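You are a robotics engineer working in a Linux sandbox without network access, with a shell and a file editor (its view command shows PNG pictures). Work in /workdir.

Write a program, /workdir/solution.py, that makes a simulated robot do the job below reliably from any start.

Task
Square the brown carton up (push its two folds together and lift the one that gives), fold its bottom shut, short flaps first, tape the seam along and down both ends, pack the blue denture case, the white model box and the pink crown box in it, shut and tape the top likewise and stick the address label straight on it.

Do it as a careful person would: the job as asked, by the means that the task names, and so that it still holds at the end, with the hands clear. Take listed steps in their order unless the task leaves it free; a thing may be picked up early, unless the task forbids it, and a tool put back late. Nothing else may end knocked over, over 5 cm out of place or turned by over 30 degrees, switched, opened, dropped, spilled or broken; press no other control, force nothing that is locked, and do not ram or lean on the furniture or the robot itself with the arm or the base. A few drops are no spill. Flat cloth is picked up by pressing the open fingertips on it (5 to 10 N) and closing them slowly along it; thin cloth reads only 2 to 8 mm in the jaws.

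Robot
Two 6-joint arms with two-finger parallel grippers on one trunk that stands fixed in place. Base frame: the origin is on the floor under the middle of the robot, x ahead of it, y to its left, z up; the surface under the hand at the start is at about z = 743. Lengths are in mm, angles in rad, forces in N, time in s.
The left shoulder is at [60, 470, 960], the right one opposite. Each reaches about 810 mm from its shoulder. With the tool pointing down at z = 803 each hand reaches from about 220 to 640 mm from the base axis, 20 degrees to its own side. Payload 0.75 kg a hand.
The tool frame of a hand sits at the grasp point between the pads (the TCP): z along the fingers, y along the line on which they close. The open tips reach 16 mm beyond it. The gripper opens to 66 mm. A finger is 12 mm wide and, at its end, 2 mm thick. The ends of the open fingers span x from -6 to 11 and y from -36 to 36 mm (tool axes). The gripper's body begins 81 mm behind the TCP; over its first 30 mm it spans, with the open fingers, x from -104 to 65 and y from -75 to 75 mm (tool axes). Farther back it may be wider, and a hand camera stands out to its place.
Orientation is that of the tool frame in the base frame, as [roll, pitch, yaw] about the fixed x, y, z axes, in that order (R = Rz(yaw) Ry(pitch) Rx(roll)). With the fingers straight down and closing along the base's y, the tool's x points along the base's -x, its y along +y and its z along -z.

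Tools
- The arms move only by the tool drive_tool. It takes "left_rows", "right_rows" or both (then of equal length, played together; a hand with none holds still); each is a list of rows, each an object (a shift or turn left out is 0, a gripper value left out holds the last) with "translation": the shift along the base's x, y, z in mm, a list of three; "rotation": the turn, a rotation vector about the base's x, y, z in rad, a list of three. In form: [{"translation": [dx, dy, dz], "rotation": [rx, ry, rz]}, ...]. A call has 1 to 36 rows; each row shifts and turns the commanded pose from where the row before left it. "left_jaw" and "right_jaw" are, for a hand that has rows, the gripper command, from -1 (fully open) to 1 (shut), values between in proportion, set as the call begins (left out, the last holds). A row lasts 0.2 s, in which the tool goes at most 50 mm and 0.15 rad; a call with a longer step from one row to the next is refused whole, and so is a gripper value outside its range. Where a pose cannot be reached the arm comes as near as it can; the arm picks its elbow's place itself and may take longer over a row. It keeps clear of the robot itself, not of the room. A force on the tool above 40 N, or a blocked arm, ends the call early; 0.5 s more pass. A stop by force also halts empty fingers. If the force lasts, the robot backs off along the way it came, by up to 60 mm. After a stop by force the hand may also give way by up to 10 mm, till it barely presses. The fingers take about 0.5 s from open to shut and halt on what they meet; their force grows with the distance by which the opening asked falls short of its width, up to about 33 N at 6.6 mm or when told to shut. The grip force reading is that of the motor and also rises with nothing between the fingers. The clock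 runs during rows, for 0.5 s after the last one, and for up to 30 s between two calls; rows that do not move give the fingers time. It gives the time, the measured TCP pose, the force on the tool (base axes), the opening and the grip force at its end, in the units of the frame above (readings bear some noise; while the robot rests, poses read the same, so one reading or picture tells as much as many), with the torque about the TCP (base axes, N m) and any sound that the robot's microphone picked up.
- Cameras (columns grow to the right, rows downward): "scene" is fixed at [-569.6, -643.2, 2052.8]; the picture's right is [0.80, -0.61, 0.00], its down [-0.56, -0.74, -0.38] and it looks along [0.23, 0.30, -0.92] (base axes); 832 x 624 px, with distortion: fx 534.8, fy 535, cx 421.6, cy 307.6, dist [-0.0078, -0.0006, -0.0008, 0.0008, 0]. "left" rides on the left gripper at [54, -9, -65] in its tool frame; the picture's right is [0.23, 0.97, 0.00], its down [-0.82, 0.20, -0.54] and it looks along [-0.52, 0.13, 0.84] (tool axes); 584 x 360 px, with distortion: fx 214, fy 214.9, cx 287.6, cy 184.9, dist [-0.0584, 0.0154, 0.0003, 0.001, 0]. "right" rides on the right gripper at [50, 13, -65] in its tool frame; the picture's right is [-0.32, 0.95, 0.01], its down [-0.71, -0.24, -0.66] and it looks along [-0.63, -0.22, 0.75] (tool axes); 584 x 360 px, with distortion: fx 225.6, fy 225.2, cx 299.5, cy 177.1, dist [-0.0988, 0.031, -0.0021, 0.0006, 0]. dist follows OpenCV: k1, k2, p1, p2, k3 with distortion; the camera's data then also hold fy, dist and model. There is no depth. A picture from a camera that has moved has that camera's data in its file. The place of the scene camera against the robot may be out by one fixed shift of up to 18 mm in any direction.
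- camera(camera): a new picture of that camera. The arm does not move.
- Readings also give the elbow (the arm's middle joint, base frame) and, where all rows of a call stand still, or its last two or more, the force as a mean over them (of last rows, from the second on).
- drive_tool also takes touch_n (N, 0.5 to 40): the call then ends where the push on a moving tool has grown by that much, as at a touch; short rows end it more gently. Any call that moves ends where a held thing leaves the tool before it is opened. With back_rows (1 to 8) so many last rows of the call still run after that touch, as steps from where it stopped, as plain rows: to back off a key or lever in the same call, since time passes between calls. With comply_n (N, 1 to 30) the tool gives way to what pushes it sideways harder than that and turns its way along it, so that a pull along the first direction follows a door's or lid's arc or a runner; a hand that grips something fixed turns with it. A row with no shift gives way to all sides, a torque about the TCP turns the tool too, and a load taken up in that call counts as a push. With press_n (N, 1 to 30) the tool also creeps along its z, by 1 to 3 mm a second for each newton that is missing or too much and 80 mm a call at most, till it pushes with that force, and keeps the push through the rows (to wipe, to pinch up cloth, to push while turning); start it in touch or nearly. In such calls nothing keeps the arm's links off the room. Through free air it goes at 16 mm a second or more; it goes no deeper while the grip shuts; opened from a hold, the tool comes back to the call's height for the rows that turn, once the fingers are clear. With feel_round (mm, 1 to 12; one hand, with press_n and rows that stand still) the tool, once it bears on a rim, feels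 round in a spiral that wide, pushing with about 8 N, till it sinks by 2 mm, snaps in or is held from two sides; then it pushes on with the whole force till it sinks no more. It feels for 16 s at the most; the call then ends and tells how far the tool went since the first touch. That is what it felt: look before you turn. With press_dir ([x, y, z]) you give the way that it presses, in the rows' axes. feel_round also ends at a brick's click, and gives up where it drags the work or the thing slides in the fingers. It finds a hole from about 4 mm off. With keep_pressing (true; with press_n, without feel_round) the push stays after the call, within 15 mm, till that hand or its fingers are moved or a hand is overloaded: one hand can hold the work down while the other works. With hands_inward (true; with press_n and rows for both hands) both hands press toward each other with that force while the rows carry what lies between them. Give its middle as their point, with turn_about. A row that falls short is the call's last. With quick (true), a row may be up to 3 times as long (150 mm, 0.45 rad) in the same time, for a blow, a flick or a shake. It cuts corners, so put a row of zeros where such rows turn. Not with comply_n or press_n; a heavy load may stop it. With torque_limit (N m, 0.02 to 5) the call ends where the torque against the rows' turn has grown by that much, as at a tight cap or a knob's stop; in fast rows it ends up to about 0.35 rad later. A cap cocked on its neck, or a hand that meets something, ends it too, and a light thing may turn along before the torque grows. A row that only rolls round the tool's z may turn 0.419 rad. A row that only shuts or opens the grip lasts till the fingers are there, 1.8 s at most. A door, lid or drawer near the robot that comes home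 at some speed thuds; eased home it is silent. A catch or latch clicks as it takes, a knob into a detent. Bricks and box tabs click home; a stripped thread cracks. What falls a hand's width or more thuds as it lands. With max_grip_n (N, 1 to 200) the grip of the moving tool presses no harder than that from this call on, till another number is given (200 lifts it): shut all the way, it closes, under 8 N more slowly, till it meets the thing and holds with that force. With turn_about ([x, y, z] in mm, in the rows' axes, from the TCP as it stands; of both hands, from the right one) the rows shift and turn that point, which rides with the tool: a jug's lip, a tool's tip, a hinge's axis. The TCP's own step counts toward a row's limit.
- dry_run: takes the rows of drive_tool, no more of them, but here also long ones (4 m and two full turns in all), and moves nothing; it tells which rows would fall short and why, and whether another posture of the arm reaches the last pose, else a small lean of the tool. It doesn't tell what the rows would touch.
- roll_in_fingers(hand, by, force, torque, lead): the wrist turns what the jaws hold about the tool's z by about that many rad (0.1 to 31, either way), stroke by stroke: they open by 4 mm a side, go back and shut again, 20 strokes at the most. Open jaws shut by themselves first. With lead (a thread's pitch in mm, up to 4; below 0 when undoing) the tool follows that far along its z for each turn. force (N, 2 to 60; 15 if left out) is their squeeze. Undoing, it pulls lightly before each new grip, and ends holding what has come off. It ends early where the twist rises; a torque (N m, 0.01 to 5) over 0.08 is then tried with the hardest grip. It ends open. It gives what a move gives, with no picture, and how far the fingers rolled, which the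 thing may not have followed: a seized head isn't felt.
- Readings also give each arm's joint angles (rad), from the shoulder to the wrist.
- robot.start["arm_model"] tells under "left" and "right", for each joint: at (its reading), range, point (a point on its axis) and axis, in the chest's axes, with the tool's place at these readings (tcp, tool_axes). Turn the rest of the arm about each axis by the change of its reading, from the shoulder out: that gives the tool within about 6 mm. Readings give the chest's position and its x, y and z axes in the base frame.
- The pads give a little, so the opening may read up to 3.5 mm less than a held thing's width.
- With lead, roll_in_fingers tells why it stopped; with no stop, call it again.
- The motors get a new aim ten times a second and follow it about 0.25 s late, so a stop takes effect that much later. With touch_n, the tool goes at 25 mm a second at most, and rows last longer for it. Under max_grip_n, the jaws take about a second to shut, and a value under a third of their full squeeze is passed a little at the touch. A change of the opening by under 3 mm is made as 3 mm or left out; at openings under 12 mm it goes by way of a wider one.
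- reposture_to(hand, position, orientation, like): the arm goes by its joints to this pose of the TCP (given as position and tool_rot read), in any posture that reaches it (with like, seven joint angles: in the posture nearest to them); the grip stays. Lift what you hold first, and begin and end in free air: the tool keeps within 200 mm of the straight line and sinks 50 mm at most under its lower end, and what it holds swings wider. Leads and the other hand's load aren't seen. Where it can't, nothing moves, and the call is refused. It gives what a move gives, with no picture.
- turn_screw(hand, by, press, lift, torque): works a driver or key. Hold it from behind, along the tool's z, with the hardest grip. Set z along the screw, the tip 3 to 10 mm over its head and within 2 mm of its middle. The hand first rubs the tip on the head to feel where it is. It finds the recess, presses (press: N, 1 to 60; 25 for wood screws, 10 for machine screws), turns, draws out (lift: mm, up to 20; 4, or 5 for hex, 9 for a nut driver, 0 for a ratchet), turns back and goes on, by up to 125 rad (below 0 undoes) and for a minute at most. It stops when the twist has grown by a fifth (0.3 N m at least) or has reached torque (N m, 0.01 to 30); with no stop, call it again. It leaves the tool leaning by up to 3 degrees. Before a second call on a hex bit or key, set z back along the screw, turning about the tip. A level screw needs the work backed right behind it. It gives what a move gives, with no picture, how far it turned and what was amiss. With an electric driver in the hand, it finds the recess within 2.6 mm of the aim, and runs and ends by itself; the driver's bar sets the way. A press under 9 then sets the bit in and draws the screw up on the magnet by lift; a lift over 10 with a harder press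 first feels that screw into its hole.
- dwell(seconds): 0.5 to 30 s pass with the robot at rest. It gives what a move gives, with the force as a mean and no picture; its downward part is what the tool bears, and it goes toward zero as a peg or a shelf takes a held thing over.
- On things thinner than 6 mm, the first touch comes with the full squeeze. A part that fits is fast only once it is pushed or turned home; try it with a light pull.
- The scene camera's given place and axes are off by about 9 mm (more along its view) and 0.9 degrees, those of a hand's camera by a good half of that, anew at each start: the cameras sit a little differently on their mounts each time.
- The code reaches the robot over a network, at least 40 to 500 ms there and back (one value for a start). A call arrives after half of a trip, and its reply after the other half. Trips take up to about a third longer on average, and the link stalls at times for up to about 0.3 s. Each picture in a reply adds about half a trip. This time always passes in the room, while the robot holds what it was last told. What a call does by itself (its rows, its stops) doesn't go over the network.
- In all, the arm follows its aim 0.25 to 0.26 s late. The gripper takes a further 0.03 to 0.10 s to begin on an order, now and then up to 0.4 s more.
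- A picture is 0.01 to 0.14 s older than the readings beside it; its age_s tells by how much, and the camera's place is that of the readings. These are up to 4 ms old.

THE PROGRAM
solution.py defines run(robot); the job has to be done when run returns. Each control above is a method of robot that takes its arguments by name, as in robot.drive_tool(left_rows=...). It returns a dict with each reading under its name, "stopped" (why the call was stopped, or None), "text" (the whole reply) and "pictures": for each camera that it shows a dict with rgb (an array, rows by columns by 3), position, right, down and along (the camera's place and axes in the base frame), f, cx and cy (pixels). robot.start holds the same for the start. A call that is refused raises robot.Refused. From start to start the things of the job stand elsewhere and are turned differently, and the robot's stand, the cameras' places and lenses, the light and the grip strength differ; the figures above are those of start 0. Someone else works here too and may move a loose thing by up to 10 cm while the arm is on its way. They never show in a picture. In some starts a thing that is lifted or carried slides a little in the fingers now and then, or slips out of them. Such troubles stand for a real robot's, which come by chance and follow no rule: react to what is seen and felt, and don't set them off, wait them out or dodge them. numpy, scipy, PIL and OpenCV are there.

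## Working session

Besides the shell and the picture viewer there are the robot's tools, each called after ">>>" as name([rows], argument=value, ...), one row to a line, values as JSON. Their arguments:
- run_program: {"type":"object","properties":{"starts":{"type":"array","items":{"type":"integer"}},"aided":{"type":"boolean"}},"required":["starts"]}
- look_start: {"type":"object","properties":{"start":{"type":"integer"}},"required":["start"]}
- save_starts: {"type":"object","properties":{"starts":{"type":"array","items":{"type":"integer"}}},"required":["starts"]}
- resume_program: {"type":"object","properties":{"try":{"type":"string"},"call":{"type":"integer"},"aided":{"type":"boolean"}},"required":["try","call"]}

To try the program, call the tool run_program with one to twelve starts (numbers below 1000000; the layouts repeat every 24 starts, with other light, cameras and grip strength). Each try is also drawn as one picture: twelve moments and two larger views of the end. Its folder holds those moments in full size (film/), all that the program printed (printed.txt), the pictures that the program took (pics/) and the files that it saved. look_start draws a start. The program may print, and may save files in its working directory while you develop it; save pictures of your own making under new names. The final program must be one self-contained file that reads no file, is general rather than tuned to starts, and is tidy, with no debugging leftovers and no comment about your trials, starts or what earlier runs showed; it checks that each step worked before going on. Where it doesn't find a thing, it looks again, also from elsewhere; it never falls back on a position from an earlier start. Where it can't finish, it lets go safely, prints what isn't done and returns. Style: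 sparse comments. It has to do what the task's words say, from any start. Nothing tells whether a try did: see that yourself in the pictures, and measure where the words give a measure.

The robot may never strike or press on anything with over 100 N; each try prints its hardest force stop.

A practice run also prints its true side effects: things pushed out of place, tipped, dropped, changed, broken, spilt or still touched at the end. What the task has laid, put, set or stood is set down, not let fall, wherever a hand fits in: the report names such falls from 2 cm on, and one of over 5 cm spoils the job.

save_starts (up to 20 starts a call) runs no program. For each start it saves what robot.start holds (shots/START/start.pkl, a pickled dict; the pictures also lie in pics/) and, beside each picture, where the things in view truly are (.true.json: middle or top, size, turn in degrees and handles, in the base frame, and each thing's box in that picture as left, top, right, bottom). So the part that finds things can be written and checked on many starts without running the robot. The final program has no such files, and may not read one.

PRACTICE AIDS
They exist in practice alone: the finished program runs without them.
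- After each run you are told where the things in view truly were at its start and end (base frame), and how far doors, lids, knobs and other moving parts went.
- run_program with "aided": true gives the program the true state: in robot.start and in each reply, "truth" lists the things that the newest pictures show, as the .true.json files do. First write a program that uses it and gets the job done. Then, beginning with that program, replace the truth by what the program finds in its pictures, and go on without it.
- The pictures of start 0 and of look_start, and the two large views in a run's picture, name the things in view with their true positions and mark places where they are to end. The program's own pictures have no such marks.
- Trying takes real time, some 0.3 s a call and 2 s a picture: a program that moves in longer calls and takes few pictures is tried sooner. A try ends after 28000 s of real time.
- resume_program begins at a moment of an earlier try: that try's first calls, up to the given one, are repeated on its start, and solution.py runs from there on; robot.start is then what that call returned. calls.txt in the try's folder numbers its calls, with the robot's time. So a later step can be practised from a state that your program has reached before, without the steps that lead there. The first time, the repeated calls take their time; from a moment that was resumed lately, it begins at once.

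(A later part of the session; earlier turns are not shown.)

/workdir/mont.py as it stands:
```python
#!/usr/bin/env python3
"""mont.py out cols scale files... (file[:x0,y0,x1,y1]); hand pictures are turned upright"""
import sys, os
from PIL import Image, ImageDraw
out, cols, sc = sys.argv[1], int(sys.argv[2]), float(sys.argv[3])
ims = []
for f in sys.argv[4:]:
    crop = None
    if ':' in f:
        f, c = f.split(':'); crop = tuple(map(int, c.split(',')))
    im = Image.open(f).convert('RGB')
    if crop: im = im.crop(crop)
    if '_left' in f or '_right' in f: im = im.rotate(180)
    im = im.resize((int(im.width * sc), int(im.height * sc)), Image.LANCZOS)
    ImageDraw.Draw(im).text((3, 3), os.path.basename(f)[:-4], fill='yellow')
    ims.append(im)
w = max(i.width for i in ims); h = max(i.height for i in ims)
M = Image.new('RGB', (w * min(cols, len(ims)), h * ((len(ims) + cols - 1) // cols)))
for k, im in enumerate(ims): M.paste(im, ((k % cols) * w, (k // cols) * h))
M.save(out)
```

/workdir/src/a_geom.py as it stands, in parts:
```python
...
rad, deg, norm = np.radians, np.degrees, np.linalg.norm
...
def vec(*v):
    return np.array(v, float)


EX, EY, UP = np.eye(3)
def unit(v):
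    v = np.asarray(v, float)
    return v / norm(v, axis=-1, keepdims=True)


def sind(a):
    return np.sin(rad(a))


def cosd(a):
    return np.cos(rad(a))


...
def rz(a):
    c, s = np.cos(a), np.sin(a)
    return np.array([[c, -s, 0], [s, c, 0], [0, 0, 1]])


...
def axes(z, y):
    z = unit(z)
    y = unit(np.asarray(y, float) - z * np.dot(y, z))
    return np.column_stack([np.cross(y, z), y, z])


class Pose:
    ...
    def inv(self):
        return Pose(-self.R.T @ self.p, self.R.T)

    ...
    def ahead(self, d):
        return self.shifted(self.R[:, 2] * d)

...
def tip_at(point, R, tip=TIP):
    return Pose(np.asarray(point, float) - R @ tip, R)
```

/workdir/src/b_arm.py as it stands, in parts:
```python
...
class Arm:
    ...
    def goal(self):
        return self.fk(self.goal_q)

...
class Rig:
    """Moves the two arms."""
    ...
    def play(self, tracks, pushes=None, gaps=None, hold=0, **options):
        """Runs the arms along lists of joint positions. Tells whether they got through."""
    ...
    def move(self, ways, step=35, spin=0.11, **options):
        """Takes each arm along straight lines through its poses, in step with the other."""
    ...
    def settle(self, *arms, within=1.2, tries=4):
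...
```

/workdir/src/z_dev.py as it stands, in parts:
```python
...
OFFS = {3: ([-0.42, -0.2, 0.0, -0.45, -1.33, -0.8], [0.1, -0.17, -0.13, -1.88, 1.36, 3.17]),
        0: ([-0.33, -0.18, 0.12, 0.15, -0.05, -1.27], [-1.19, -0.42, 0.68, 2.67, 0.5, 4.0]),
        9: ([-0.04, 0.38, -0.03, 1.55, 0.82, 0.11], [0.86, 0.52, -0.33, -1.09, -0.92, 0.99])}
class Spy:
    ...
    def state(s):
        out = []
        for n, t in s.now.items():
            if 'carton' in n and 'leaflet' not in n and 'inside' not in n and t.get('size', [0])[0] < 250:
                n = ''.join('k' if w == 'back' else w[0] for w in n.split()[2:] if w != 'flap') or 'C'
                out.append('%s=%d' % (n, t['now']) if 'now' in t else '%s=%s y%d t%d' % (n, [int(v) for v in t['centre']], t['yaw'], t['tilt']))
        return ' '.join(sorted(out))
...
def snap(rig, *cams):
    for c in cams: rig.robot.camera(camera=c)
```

>>> run_program(starts=[3], aided=true)

```text
start 3: the program ran to its end; ended at 47 s after 31 calls; force stops 0; side effects: wj carton back is still touched; wj carton left is still touched; picture: runs/009_start3/film.png
truly, at the start (base frame, mm): brown carton middle [384.0, -32.0, 743.0], turned -72.0 degrees; blue denture case middle [373.0, 136.0, 761.0], turned 132.0 degrees; brown carton inside top [347.0, -44.0, 815.0], turned -72.0 degrees; white model box middle [559.0, 181.0, 765.0], turned -59.0 degrees; pink crown box middle [458.0, 172.0, 754.0], turned 147.0 degrees; address label middle [696.0, 163.0, 816.0], turned -87.0 degrees; brown carton back bottom flap middle [351.0, -190.0, 752.0], turned to 0.0 degrees (shut 90.0, open 0.0); brown carton front bottom flap middle [307.0, -57.0, 743.0], turned to 0.0 degrees (shut 90.0, open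 0.0); brown carton left bottom flap middle [301.0, -28.0, 749.0], turned to 0.0 degrees (shut 90.0, open 0.0); brown carton back wall middle [428.0, -164.0, 752.0], turned to 178.0 degrees (shut 90.0, open 0.0); brown carton left wall middle [375.0, -3.0, 749.0], turned to 2.0 degrees (shut 90.0, open 0.0); brown carton right bottom flap middle [365.0, -217.0, 745.0], turned to -0.0 degrees (shut 90.0, open 0.0); brown carton left top flap middle [448.0, 21.0, 749.0], turned to 0.0 degrees (shut 90.0, open 0.0); brown carton right wall middle [438.0, -193.0, 745.0], turned to 2.0 degrees (shut 90.0, open 0.0); brown carton back top flap middle [506.0, -139.0, 752.0], turned to 0.0 degrees (shut 90.0, open 0.0); brown carton front top flap middle [461.0, -6.0, 743.0], turned to 0.0 degrees (shut 90.0, open 0.0)
truly, at the end (base frame, mm): brown carton middle [384.0, -28.0, 760.0], turned -72.0 degrees; blue denture case middle [377.0, 141.0, 761.0], turned 133.0 degrees; white model box middle [559.0, 181.0, 765.0], turned -59.0 degrees; pink crown box middle [458.0, 172.0, 754.0], turned 147.0 degrees; address label middle [696.0, 163.0, 816.0], turned -87.0 degrees; brown carton left wall middle [366.0, 29.0, 803.0], turned to 44.5 degrees (shut 90.0, open 0.0); brown carton right wall middle [428.0, -161.0, 835.0], turned to 44.5 degrees (shut 90.0, open 0.0); brown carton left top flap middle [439.0, 53.0, 802.0], turned to 0.0 degrees (shut 90.0, open 0.0); brown carton left bottom flap middle [292.0, 5.0, 804.0], turned to 0.0 degrees (shut 90.0, open 0.0); brown carton back wall middle [410.0, -104.0, 878.0], turned to 135.5 degrees (shut 90.0, open 0.0); brown carton right top flap middle [501.0, -137.0, 834.0], turned to -0.0 degrees (shut 90.0, open 0.0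); brown carton right bottom flap middle [354.0, -185.0, 836.0], turned to -0.0 degrees (shut 90.0, open 0.0); brown carton front bottom flap middle [306.0, -53.0, 761.0], turned to 0.1 degrees (shut 90.0, open 0.0); brown carton back top flap middle [487.0, -79.0, 877.0], turned to 0.0 degrees (shut 90.0, open 0.0); brown carton back bottom flap middle [332.0, -129.0, 879.0], turned to 0.0 degrees (shut 90.0, open 0.0); red tape gun middle [449.0, -366.0, 770.0], turned 13.0 degrees
truly, parts that move: brown carton back bottom flap turns from 90 (shut) to 0 (open) degrees: 0 at the start, 0 to 0 on the way, 0 at the end; brown carton front bottom flap turns from 90 (shut) to 0 (open) degrees: 0 at the start, 0 to 0.1 on the way, 0.1 at the end; brown carton left bottom flap turns from 90 (shut) to 0 (open) degrees: 0 at the start, 0 to 0 on the way, 0 at the end; brown carton back wall turns from 90 (shut) to 0 (open) degrees: 178 at the start, 107.8 to 178 on the way, 135.5 at the end; brown carton left wall turns from 90 (shut) to 0 (open) degrees: 2 at the start, 2 to 72.2 on the way, 44.5 at the end; brown carton right bottom flap turns from 90 (shut) to 0 (open) degrees: -0 at the start, -0 to -0 on the way, -0 at the end; brown carton left top flap turns from 90 (shut) to 0 (open) degrees: 0 at the start, 0 to 0 on the way, 0 at the end; brown carton right wall turns from 90 (shut) to 0 (open) degrees: 2 at the start, 2 to 72.2 on the way, 44.5 at the end
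8 F [-100.   -1.    2.] [240.  -2.   6.] [ 5. -4.  3.] C=[383, -28, 743] y-72 t0  2.0
9 lift [-100.   -1.    1.] [238.  -3.  20.] [ 3.  1. -6.] C=[382, -28, 746] y-72 t2  2.0
10 F5 [-100.   -2.    1.] [238.  -2.  21.] [ 6.  3. -1.] C=[382, -28, 746] y-72 t2  2.0
11 F7 [-100.   -2.    1.] [238.  -2.  22.] [9. 2. 0.] C=[382, -28, 746] y-72 t2  2.0
12 F9 [-101.   -2.    1.] [238.  -2.  21.] [13.  3. -0.] C=[381, -28, 746] y-71 t2  2.0
13 F11 [-101.   -3.    1.] [237.  -2.  21.] [13.  3. -0.] C=[381, -28, 746] y-71 t2  2.0
14 F13 [-101.   -3.    1.] [237.  -2.  22.] [16.  2. -3.] C=[381, -28, 746] y-71 t2  2.1
15 F15 [-101.   -3.    1.] [237.  -2.  22.] [18.  1. -4.] C=[381, -28, 746] y-71 t2  2.1
16 15 [-101.   -3.    1.] [236.  -2.  38.] [ 4. -1. -4.] C=[381, -27, 751] y-71 t5  2.1
17 30 [-102.   -3.    1.] [230.   0.  72.] [ 8. -0. -3.] C=[381, -25, 761] y-71 t10 2.1
18 45 [-104.   -3.    1.] [220.   3. 104.] [12. -1.  0.] C=[381, -21, 770] y-70 t16 2.1
19 60 [-103.   -2.    2.] [165.  -0. 128.] [ 4. -1.  2.] C=[383, -27, 744] y-71 t0  61.7
20 70 [-101.   -2.    1.] [143.  -1. 139.] [ 3. -0. -1.] C=[383, -30, 743] y-71 t0  72.1
24 rel [-101.   -1.    1.] [153.   0. 139.] [-1.  4. -2.] C=[384, -29, 746] y-71 t1  66.4
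25 rel [-101.    0.    2.] [178.  -1. 153.] [-1.  0. -5.] C=[384, -27, 760] y-72 t10 44.6
26 dw [-101.    0.    2.] [178.  -1. 153.] [-1.  0. -5.] C=[384, -28, 760] y-72 t10 44.5
27 dw [-101.    0.    2.] [178.  -1. 153.] [-1.  0. -5.] C=[384, -28, 760] y-72 t10 44.5
28 dw [-101.    0.    2.] [178.  -1. 153.] [-1.  0. -5.] C=[384, -28, 760] y-72 t10 44.5
```

```bash
cd /workdir; cat > exp/h3.py <<'E'
def setup(robot,s=3,C=None):
    global rig,L,R,spy
    spy=Spy(robot); rig=Rig(spy); L,R=rig.arms
    for a,o in zip(rig.arms,OFFS[s]): a.offset=rad(o); a.goal_q=a.q
RL=lambda t:axes([sind(t),0,-cosd(t)],[-1,0,0]); RR=lambda t:axes([-sind(t),0,-cosd(t)],[-1,0,0])
eL=vec(2.5,-2,16); eR=vec(2.5,2,16)
C=Pose((384,-32,741),rz(rad(-72)))
PL=lambda x,z,t=12: C@tip_at((x,0,z+1.1),RL(t),eL)
PR=lambda x,z,t=12: C@tip_at((x,0,z+2.4),RR(t),eR)
ang=lambda: spy.T['brown carton left wall']['now']
def st(tag=''): print(spy.n,tag,(C.inv()@L.tip).round(),(C.inv()@R.tip).round(),(C.R.T@R.force).round(),' '.join(w for w in spy.state().split() if not w.endswith('=0') and w[:2] not in('kw','rw')))
def save(name):
    pickle.dump(([a.__dict__ for a in rig.arms],spy.n,spy.T),open(name+'.pkl','wb')); print('saved',name,'at call',spy.n)
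def load(path):
    arms,spy.n,spy.T=pickle.load(open('/workdir/runs/'+path+'.pkl','rb'))
    for a,d in zip(rig.arms,arms): a.__dict__.update(d)
E
cat > exp/e6.py <<'E'
def run(robot):
    setup(robot)
    rig.move({R:PR(205,95,25)},step=10); st()
    for x,z in((215,90),(225,85),(240,85),(260,85)):
        rig.move({R:PR(x,z,20)},step=10); st()
    spy.dwell(seconds=10); st()
    snap(rig,'left','right','scene')
E
cat src/a_geom.py src/b_arm.py src/z_dev.py exp/h3.py exp/e6.py > solution.py
```

```text
(no output)
```

>>> resume_program(try="009_start3", call=25, aided=true)

```text
start 3: the program ran to its end; ended at 47 s after 9 calls; force stops 0; side effects: wj carton back is still touched; picture: runs/010_start3/film.png
truly, at the start (base frame, mm): brown carton middle [384.0, -32.0, 743.0], turned -72.0 degrees; blue denture case middle [373.0, 136.0, 761.0], turned 132.0 degrees; brown carton inside top [347.0, -44.0, 815.0], turned -72.0 degrees; white model box middle [559.0, 181.0, 765.0], turned -59.0 degrees; pink crown box middle [458.0, 172.0, 754.0], turned 147.0 degrees; address label middle [696.0, 163.0, 816.0], turned -87.0 degrees; brown carton back bottom flap middle [351.0, -190.0, 752.0], turned to 0.0 degrees (shut 90.0, open 0.0); brown carton front bottom flap middle [307.0, -57.0, 743.0], turned to 0.0 degrees (shut 90.0, open 0.0); brown carton left bottom flap middle [301.0, -28.0, 749.0], turned to 0.0 degrees (shut 90.0, open 0.0); brown carton back wall middle [428.0, -164.0, 752.0], turned to 178.0 degrees (shut 90.0, open 0.0); brown carton left wall middle [375.0, -3.0, 749.0], turned to 2.0 degrees (shut 90.0, open 0.0); brown carton right bottom flap middle [365.0, -217.0, 745.0], turned to -0.0 degrees (shut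 90.0, open 0.0); brown carton left top flap middle [448.0, 21.0, 749.0], turned to 0.0 degrees (shut 90.0, open 0.0); brown carton right wall middle [438.0, -193.0, 745.0], turned to 2.0 degrees (shut 90.0, open 0.0); brown carton back top flap middle [506.0, -139.0, 752.0], turned to 0.0 degrees (shut 90.0, open 0.0); brown carton front top flap middle [461.0, -6.0, 743.0], turned to 0.0 degrees (shut 90.0, open 0.0)
truly, at the end (base frame, mm): brown carton middle [402.0, -68.0, 750.0], turned -72.0 degrees; blue denture case middle [377.0, 141.0, 761.0], turned 133.0 degrees; brown carton inside top [362.0, -76.0, 821.0], turned -72.0 degrees; white model box middle [559.0, 181.0, 765.0], turned -59.0 degrees; pink crown box middle [458.0, 172.0, 754.0], turned 147.0 degrees; address label middle [696.0, 163.0, 816.0], turned -87.0 degrees; brown carton right wall middle [450.0, -221.0, 793.0], turned to 28.1 degrees (shut 90.0, open 0.0); brown carton back wall middle [437.0, -181.0, 827.0], turned to 151.9 degrees (shut 90.0, open 0.0); red tape gun middle [449.0, -366.0, 770.0], turned 13.0 degrees; brown carton left wall middle [389.0, -29.0, 784.0], turned to 28.1 degrees (shut 90.0, open 0.0); brown carton right bottom flap middle [377.0, -245.0, 793.0], turned to -0.0 degrees (shut 90.0, open 0.0); brown carton back top flap middle [515.0, -157.0, 828.0], turned to 0.0 degrees (shut 90.0, open 0.0); brown carton back bottom flap middle [360.0, -206.0, 827.0], turned to 0.0 degrees (shut 90.0, open 0.0); brown carton left bottom flap middle [315.0, -53.0, 783.0], turned to 0.0 degrees (shut 90.0, open 0.0); brown carton left top flap middle [462.0, -5.0, 784.0], turned to 0.0 degrees (shut 90.0, open 0.0); brown carton front bottom flap middle [324.0, -93.0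, 749.0], turned to 0.3 degrees (shut 90.0, open 0.0)
truly, parts that move: brown carton back bottom flap turns from 90 (shut) to 0 (open) degrees: 0 at the start, 0 to 0 on the way, 0 at the end; brown carton front bottom flap turns from 90 (shut) to 0 (open) degrees: 0 at the start, 0 to 0.3 on the way, 0.3 at the end; brown carton left bottom flap turns from 90 (shut) to 0 (open) degrees: 0 at the start, 0 to 0 on the way, 0 at the end; brown carton back wall turns from 90 (shut) to 0 (open) degrees: 178 at the start, 107.8 to 178 on the way, 151.9 at the end; brown carton left wall turns from 90 (shut) to 0 (open) degrees: 2 at the start, 2 to 72.2 on the way, 28.1 at the end; brown carton right bottom flap turns from 90 (shut) to 0 (open) degrees: -0 at the start, -0 to -0 on the way, -0 at the end; brown carton left top flap turns from 90 (shut) to 0 (open) degrees: 0 at the start, 0 to 0 on the way, 0 at the end; brown carton right wall turns from 90 (shut) to 0 (open) degrees: 2 at the start, 2 to 72.2 on the way, 28.1 at the end
1  [-102.    0.    3.] [208.   3. 106.] [-1.  0.  1.] C=[390, -26, 749] y-72 t3 lw=36
2  [-102.    0.    3.] [219.   1.  98.] [ 1. -1. -2.] C=[392, -29, 749] y-73 t3 lw=31
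3  [-102.    0.    3.] [228.   3.  95.] [-0.  1.  2.] C=[395, -34, 751] y-72 t4 lw=28
4  [-102.    0.    3.] [243.   2.  95.] [-1.  3.  0.] C=[399, -48, 750] y-72 t4 lw=28
5  [-102.    0.    3.] [263.   0.  94.] [ 0. -7.  0.] C=[402, -68, 750] y-72 t4 lw=28
6  [-102.    0.    3.] [263.   0.  94.] [ 0. -7.  0.] C=[402, -68, 750] y-72 t4 lw=28
```

```bash
cd /workdir; P=runs/010_start3/pics; ls $P; ./mont.py v/a.png 3 1 $(ls runs/009_start3/pics/*.png | tail -3 | sed 's/scene.png/scene.png:400,100,832,460/') $(ls $P/*.png | tail -3| sed 's/scene.png/scene.png:400,100,832,460/' )
```

```text
040_left.json
040_left.png
041_right.json
041_right.png
042_scene.json
042_scene.png
```

View /workdir/v/a.png

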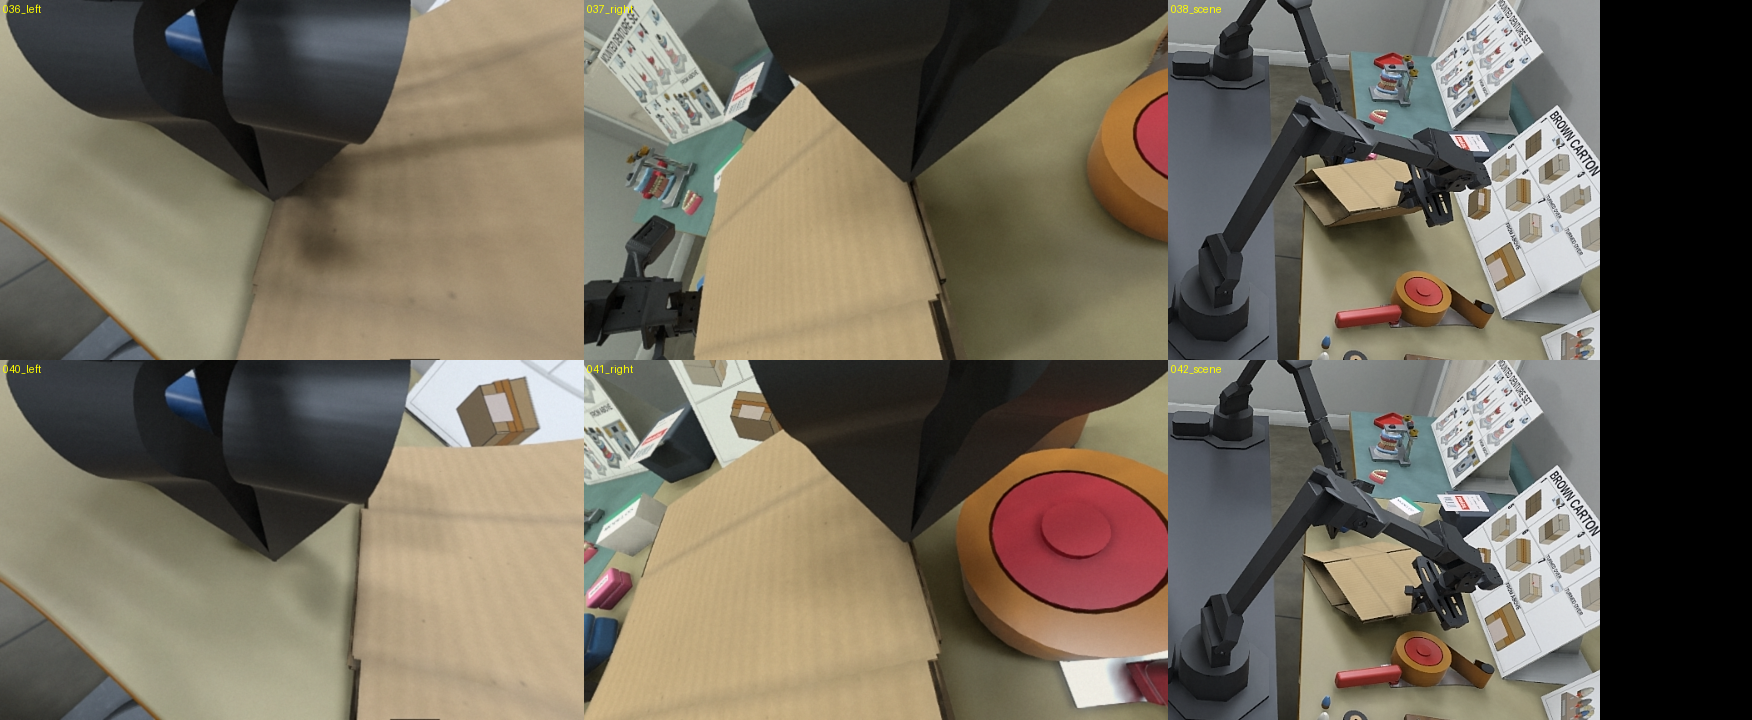

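```bash
cd /workdir
cat > exp/e6.py <<'E'
def run(robot):
    setup(robot)
    rig.move({L:PL(-110,100),R:PR(250,100)},gaps={L:0,R:0})
    snap(rig,'left')
    for zl,zr in ((4,9),(3.5,8),(4.5,10)):
        rig.move({L:PL(-108,15),R:PR(248,20)},pushes={L:0*UP,R:0*UP},hold=2)
        rig.move({L:PL(-106,zl),R:PR(246,zr)},step=5);rig.settle(L,R,within=.8,tries=2)
        rig.move({L:PL(-99,zl),R:PR(239,zr)},step=2)
        rig.play({},pushes={L:C.R[:,0]*17,R:-C.R[:,0]*15},hold=3); st('F')
        rig.move({R:PR(239,zr+25)},step=6); st('lift')
        if ang()>3: break
        rig.move({R:PR(239,zr+2)},step=6)
    for th in (20,35,50,70):
        sh=(th-20)
        x,z=100+140*cosd(th),4+140*sind(th); d=C.R@unit([x+100,0,z-4])*5
        rig.move({R:PR(x+sh,z,12+th/4),L:PL(-100+sh,zl,12+th/4)},step=10,pushes={L:d*[1,1,0],R:-d}); st(th)
    rig.play({},pushes={L:0*UP,R:-C.R@vec(cosd(60),0,sind(60))*6},hold=2);st()
    rig.move({L:[PL(-75,30,35),PL(-90,170,35)]});st('away')
    RT=axes([sind(20),0,-cosd(20)],[0,1,0])
    top=lambda th,dz=0: C@tip_at((sh-20+140*cosd(th),0,8+1+140*sind(th)+dz),RT,vec(10,0,16))
    rig.move({L:[top(70,50)]},gaps={L:50})
    rig.move({L:[top(70,0)]},step=8)
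    rig.play({},pushes={L:-C.R@vec(cosd(60),0,sind(60))*6},hold=2);st()
    rig.move({L:[top(80),top(90)]},step=8,pushes={R:0*UP});st()
    rig.move({R:R.goal.ahead(-60)},gaps={R:10});st()
    snap(rig,'scene');save('a')
    for th in (105,120,135,120,105,90):
        rig.move({L:top(th)},step=10,pushes={L:-C.R@vec(cosd(th)*.6,0,1)*5});st(th)
    snap(rig,'scene')
    rig.move({L:top(90,40)},step=8,pushes={L:0*UP});st()
    spy.dwell(seconds=10);st()
    snap(rig,'left','right','scene');save('b')
E
cat src/a_geom.py src/b_arm.py src/z_dev.py exp/h3.py exp/e6.py > solution.py
```

```text
(no output)
```

>>> run_program(starts=[3], aided=true)

```text
start 3: the program crashed; ended at 31 s after 23 calls; force stops 0; side effects: wj carton left is still touched; wj carton back is still touched; picture: runs/011_start3/film.png
truly, at the start (base frame, mm): brown carton middle [384.0, -32.0, 743.0], turned -72.0 degrees; blue denture case middle [373.0, 136.0, 761.0], turned 132.0 degrees; brown carton inside top [347.0, -44.0, 815.0], turned -72.0 degrees; white model box middle [559.0, 181.0, 765.0], turned -59.0 degrees; pink crown box middle [458.0, 172.0, 754.0], turned 147.0 degrees; address label middle [696.0, 163.0, 816.0], turned -87.0 degrees; brown carton back bottom flap middle [351.0, -190.0, 752.0], turned to 0.0 degrees (shut 90.0, open 0.0); brown carton front bottom flap middle [307.0, -57.0, 743.0], turned to 0.0 degrees (shut 90.0, open 0.0); brown carton left bottom flap middle [301.0, -28.0, 749.0], turned to 0.0 degrees (shut 90.0, open 0.0); brown carton back wall middle [428.0, -164.0, 752.0], turned to 178.0 degrees (shut 90.0, open 0.0); brown carton left wall middle [375.0, -3.0, 749.0], turned to 2.0 degrees (shut 90.0, open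 0.0); brown carton right bottom flap middle [365.0, -217.0, 745.0], turned to -0.0 degrees (shut 90.0, open 0.0); brown carton left top flap middle [448.0, 21.0, 749.0], turned to 0.0 degrees (shut 90.0, open 0.0); brown carton right wall middle [438.0, -193.0, 745.0], turned to 2.0 degrees (shut 90.0, open 0.0); brown carton back top flap middle [506.0, -139.0, 752.0], turned to 0.0 degrees (shut 90.0, open 0.0); brown carton front top flap middle [461.0, -6.0, 743.0], turned to 0.0 degrees (shut 90.0, open 0.0)
truly, at the end (base frame, mm): brown carton middle [377.0, -21.0, 851.0], turned -70.0 degrees; blue denture case middle [373.0, 136.0, 761.0], turned 132.0 degrees; address label middle [696.0, 163.0, 816.0], turned -87.0 degrees; brown carton left wall middle [365.0, 3.0, 951.0], turned to 69.3 degrees (shut 90.0, open 0.0); brown carton right wall middle [422.0, -156.0, 837.0], turned to 69.3 degrees (shut 90.0, open 0.0); brown carton left top flap middle [439.0, 27.0, 954.0], turned to 0.0 degrees (shut 90.0, open 0.0); brown carton back wall middle [410.0, -132.0, 936.0], turned to 110.7 degrees (shut 90.0, open 0.0); brown carton left bottom flap middle [292.0, -22.0, 948.0], turned to 0.0 degrees (shut 90.0, open 0.0); brown carton right bottom flap middle [348.0, -180.0, 834.0], turned to 0.1 degrees (shut 90.0, open 0.0); brown carton back top flap middle [487.0, -107.0, 939.0], turned to 0.1 degrees (shut 90.0, open 0.0); brown carton back bottom flap middle [333.0, -158.0, 933.0], turned to 0.0 degrees (shut 90.0, open 0.0); brown carton front top flap middle [454.0, 4.0, 854.0], turned to 0.1 degrees (shut 90.0, open 0.0); brown carton front bottom flap middle [300.0, -47.0, 849.0], turned to 0.1 degrees (shut 90.0, open 0.0); red tape gun middle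 [449.0, -366.0, 770.0], turned 13.0 degrees; carton leaflet middle [752.0, -158.0, 874.0], turned -92.0 degrees; blue felt cone middle [282.0, -459.0, 757.0], turned 76.0 degrees
truly, parts that move: brown carton back bottom flap turns from 90 (shut) to 0 (open) degrees: 0 at the start, 0 to 0 on the way, 0 at the end; brown carton front bottom flap turns from 90 (shut) to 0 (open) degrees: 0 at the start, 0 to 0.1 on the way, 0.1 at the end; brown carton left bottom flap turns from 90 (shut) to 0 (open) degrees: 0 at the start, 0 to 0 on the way, 0 at the end; brown carton back wall turns from 90 (shut) to 0 (open) degrees: 178 at the start, 106.5 to 178 on the way, 110.7 at the end; brown carton left wall turns from 90 (shut) to 0 (open) degrees: 2 at the start, 2 to 73.5 on the way, 69.3 at the end; brown carton right bottom flap turns from 90 (shut) to 0 (open) degrees: -0 at the start, -0 to 0.1 on the way, 0.1 at the end; brown carton left top flap turns from 90 (shut) to 0 (open) degrees: 0 at the start, 0 to 0.1 on the way, 0 at the end; brown carton right wall turns from 90 (shut) to 0 (open) degrees: 2 at the start, 2 to 73.5 on the way, 69.3 at the end
8 F [-103.   -2.    4.] [239.  -1.  10.] [20. -5.  2.] C=[382, -27, 743] y-71 t0 lw=2
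9 lift [-103.   -2.    4.] [238.  -2.  35.] [18.  1. -4.] C=[381, -27, 750] y-71 t4 lw=2
16 F [-102.    0.    4.] [240.   2.  10.] [20.  1.  6.] C=[378, -29, 743] y-71 t0 lw=2
17 lift [-101.   -3.    4.] [238.   1.  34.] [18.  4. -2.] C=[376, -31, 743] y-71 t0 lw=11
18 20 [-102.   -3.    4.] [233.  -1.  51.] [ 6.  3. -3.] C=[375, -30, 744] y-71 t1 lw=16
19 35 [-90.   0.   4.] [232.  -0.  84.] [ 5.  2. -3.] C=[382, -42, 744] y-71 t1 lw=31
20 50 [-75.   1.   3.] [219.   0. 113.] [ 5. -0.  0.] C=[388, -56, 743] y-72 t0 lw=50
21 70 [-54.  -1.   3.] [192.  -1. 140.] [4. 0. 1.] C=[393, -77, 743] y-71 t0 lw=72
22  [-53.  -1.   2.] [192.  -1. 140.] [2. 1. 1.] C=[393, -78, 743] y-71 t0 lw=73
23 away [-92.  -0. 168.] [192.  -1. 140.] [1. 0. 1.] C=[377, -21, 852] y-70 t34 lw=69
Traceback (most recent call last):
  File "solution.py", line 362, in run
    rig.move({L:[top(70,50)]},gaps={L:50})
    ~~~~~~~~^^^^^^^^^^^^^^^^^^^^^^^^^^^^^^
  File "solution.py", line 262, in move
    raise Failed(f'the {arm.name} arm does not reach {b.p.round()}')
<run_path>.Failed: the left arm does not reach [ 409. -110.  950.]
```

```bash
cd /workdir; cat > exp/e7.py <<'E'
def run(robot):
    setup(robot)
    P=vec(300,-330,741)
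    for gap,ax,ts in ((20,ry,(-30,-15,-5,5,15,35)),(0,rx,(0,-15,-35,35))):
      for t in ts:
        Q=ax(rad(t))@axes(-UP,EY)
        rig.move({R:tip_at(P+UP*15,Q)},gaps={R:gap})
        rig.move({R:tip_at(P-UP*2,Q)},step=3,hold=1)
        p=R.pose; print(gap,t,'down in tool',np.round(-p.R[2]*100),'h',round(p.p[2]-741,2),R.force)
      rig.move({R:tip_at(P+UP*15,Q)})
E
cat src/a_geom.py src/b_arm.py src/z_dev.py exp/h3.py exp/e7.py > solution.py
```

```text
(no output)
```

>>> run_program(starts=[3], aided=true)

```text
start 3: the program ran to its end; ended at 40 s after 22 calls; force stops 1, the hardest at 48 N; side effects: none; picture: runs/012_start3/film.png
truly, at the start (base frame, mm): brown carton middle [384.0, -32.0, 743.0], turned -72.0 degrees; blue denture case middle [373.0, 136.0, 761.0], turned 132.0 degrees; brown carton inside top [347.0, -44.0, 815.0], turned -72.0 degrees; white model box middle [559.0, 181.0, 765.0], turned -59.0 degrees; pink crown box middle [458.0, 172.0, 754.0], turned 147.0 degrees; address label middle [696.0, 163.0, 816.0], turned -87.0 degrees; brown carton back bottom flap middle [351.0, -190.0, 752.0], turned to 0.0 degrees (shut 90.0, open 0.0); brown carton front bottom flap middle [307.0, -57.0, 743.0], turned to 0.0 degrees (shut 90.0, open 0.0); brown carton left bottom flap middle [301.0, -28.0, 749.0], turned to 0.0 degrees (shut 90.0, open 0.0); brown carton back wall middle [428.0, -164.0, 752.0], turned to 178.0 degrees (shut 90.0, open 0.0); brown carton left wall middle [375.0, -3.0, 749.0], turned to 2.0 degrees (shut 90.0, open 0.0); brown carton right bottom flap middle [365.0, -217.0, 745.0], turned to -0.0 degrees (shut 90.0, open 0.0); brown carton left top flap middle [448.0, 21.0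, 749.0], turned to 0.0 degrees (shut 90.0, open 0.0); brown carton right wall middle [438.0, -193.0, 745.0], turned to 2.0 degrees (shut 90.0, open 0.0); brown carton back top flap middle [506.0, -139.0, 752.0], turned to 0.0 degrees (shut 90.0, open 0.0); brown carton front top flap middle [461.0, -6.0, 743.0], turned to 0.0 degrees (shut 90.0, open 0.0)
truly, at the end (base frame, mm): brown carton middle [384.0, -32.0, 743.0], turned -72.0 degrees; blue denture case middle [373.0, 136.0, 761.0], turned 132.0 degrees; brown carton inside top [347.0, -44.0, 815.0], turned -72.0 degrees; white model box middle [559.0, 181.0, 765.0], turned -59.0 degrees; pink crown box middle [458.0, 172.0, 754.0], turned 147.0 degrees; address label middle [696.0, 163.0, 816.0], turned -87.0 degrees; blue felt cone middle [282.0, -459.0, 757.0], turned 76.0 degrees; brown carton right bottom flap middle [365.0, -217.0, 745.0], turned to -0.0 degrees (shut 90.0, open 0.0); brown carton back bottom flap middle [351.0, -190.0, 752.0], turned to 0.0 degrees (shut 90.0, open 0.0); black brush wheel middle [336.0, -494.0, 747.0], turned 99.0 degrees; white felt cone middle [271.0, -507.0, 764.0], turned 79.0 degrees; red tape gun middle [457.0, -371.0, 770.0], turned 9.0 degrees; brown carton back wall middle [428.0, -164.0, 752.0], turned to 178.0 degrees (shut 90.0, open 0.0); yellow mop wheel middle [373.0, -563.0, 747.0], turned 106.0 degrees; grey felt cone middle [259.0, -577.0, 761.0], turned 109.0 degrees; brown carton right top flap middle [511.0, -169.0, 745.0], turned to -0.0 degrees (shut 90.0, open 0.0)
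truly, parts that move: brown carton back bottom flap turns from 90 (shut) to 0 (open) degrees: 0 at the start, 0 to 0 on the way, 0 at the end; brown carton front bottom flap turns from 90 (shut) to 0 (open) degrees: 0 at the start, 0 to 0 on the way, 0 at the end; brown carton left bottom flap turns from 90 (shut) to 0 (open) degrees: 0 at the start, 0 to 0 on the way, 0 at the end; brown carton back wall turns from 90 (shut) to 0 (open) degrees: 178 at the start, 178 to 178 on the way, 178 at the end; brown carton left wall turns from 90 (shut) to 0 (open) degrees: 2 at the start, 2 to 2 on the way, 2 at the end; brown carton right bottom flap turns from 90 (shut) to 0 (open) degrees: -0 at the start, -0 to -0 on the way, -0 at the end; brown carton left top flap turns from 90 (shut) to 0 (open) degrees: 0 at the start, 0 to 0 on the way, 0 at the end; brown carton right wall turns from 90 (shut) to 0 (open) degrees: 2 at the start, 2 to 2 on the way, 2 at the end
   #2 stopped in row 7 (right hand): the force on the tool passed its limit at 48 N (the readings are from after the stop); the commanded pose is now the measured one
20 -30 down in tool [51. -1. 86.] h 20.14 [-2.7 -1.3  4.9]
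20 -15 down in tool [27. -1. 96.] h 19.71 [-1.5 -0.7  3.4]
20 -5 down in tool [ 10.  -0. 100.] h 18.16 [-1.6 -0.9  5. ]
20 5 down in tool [ -8.  -0. 100.] h 17.99 [-4.1 -1.9  3.3]
20 15 down in tool [-25.  -0.  97.] h 17.79 [-4.8 -2.3  6.6]
20 35 down in tool [-53.  -2.  85.] h 28.11 [-10.8  -1.9  31. ]
0 0 down in tool [ -0.  -0. 100.] h 18.05 [-0.8 -0.1  1.9]
0 -15 down in tool [ 1. 25. 97.] h 18.2 [-2.1 -2.   2.9]
0 -35 down in tool [ 1. 57. 82.] h 15.7 [-3.1 -4.3  4.4]
0 35 down in tool [  1. -58.  82.] h 16.39 [-3.7 -0.2  7. ]
```

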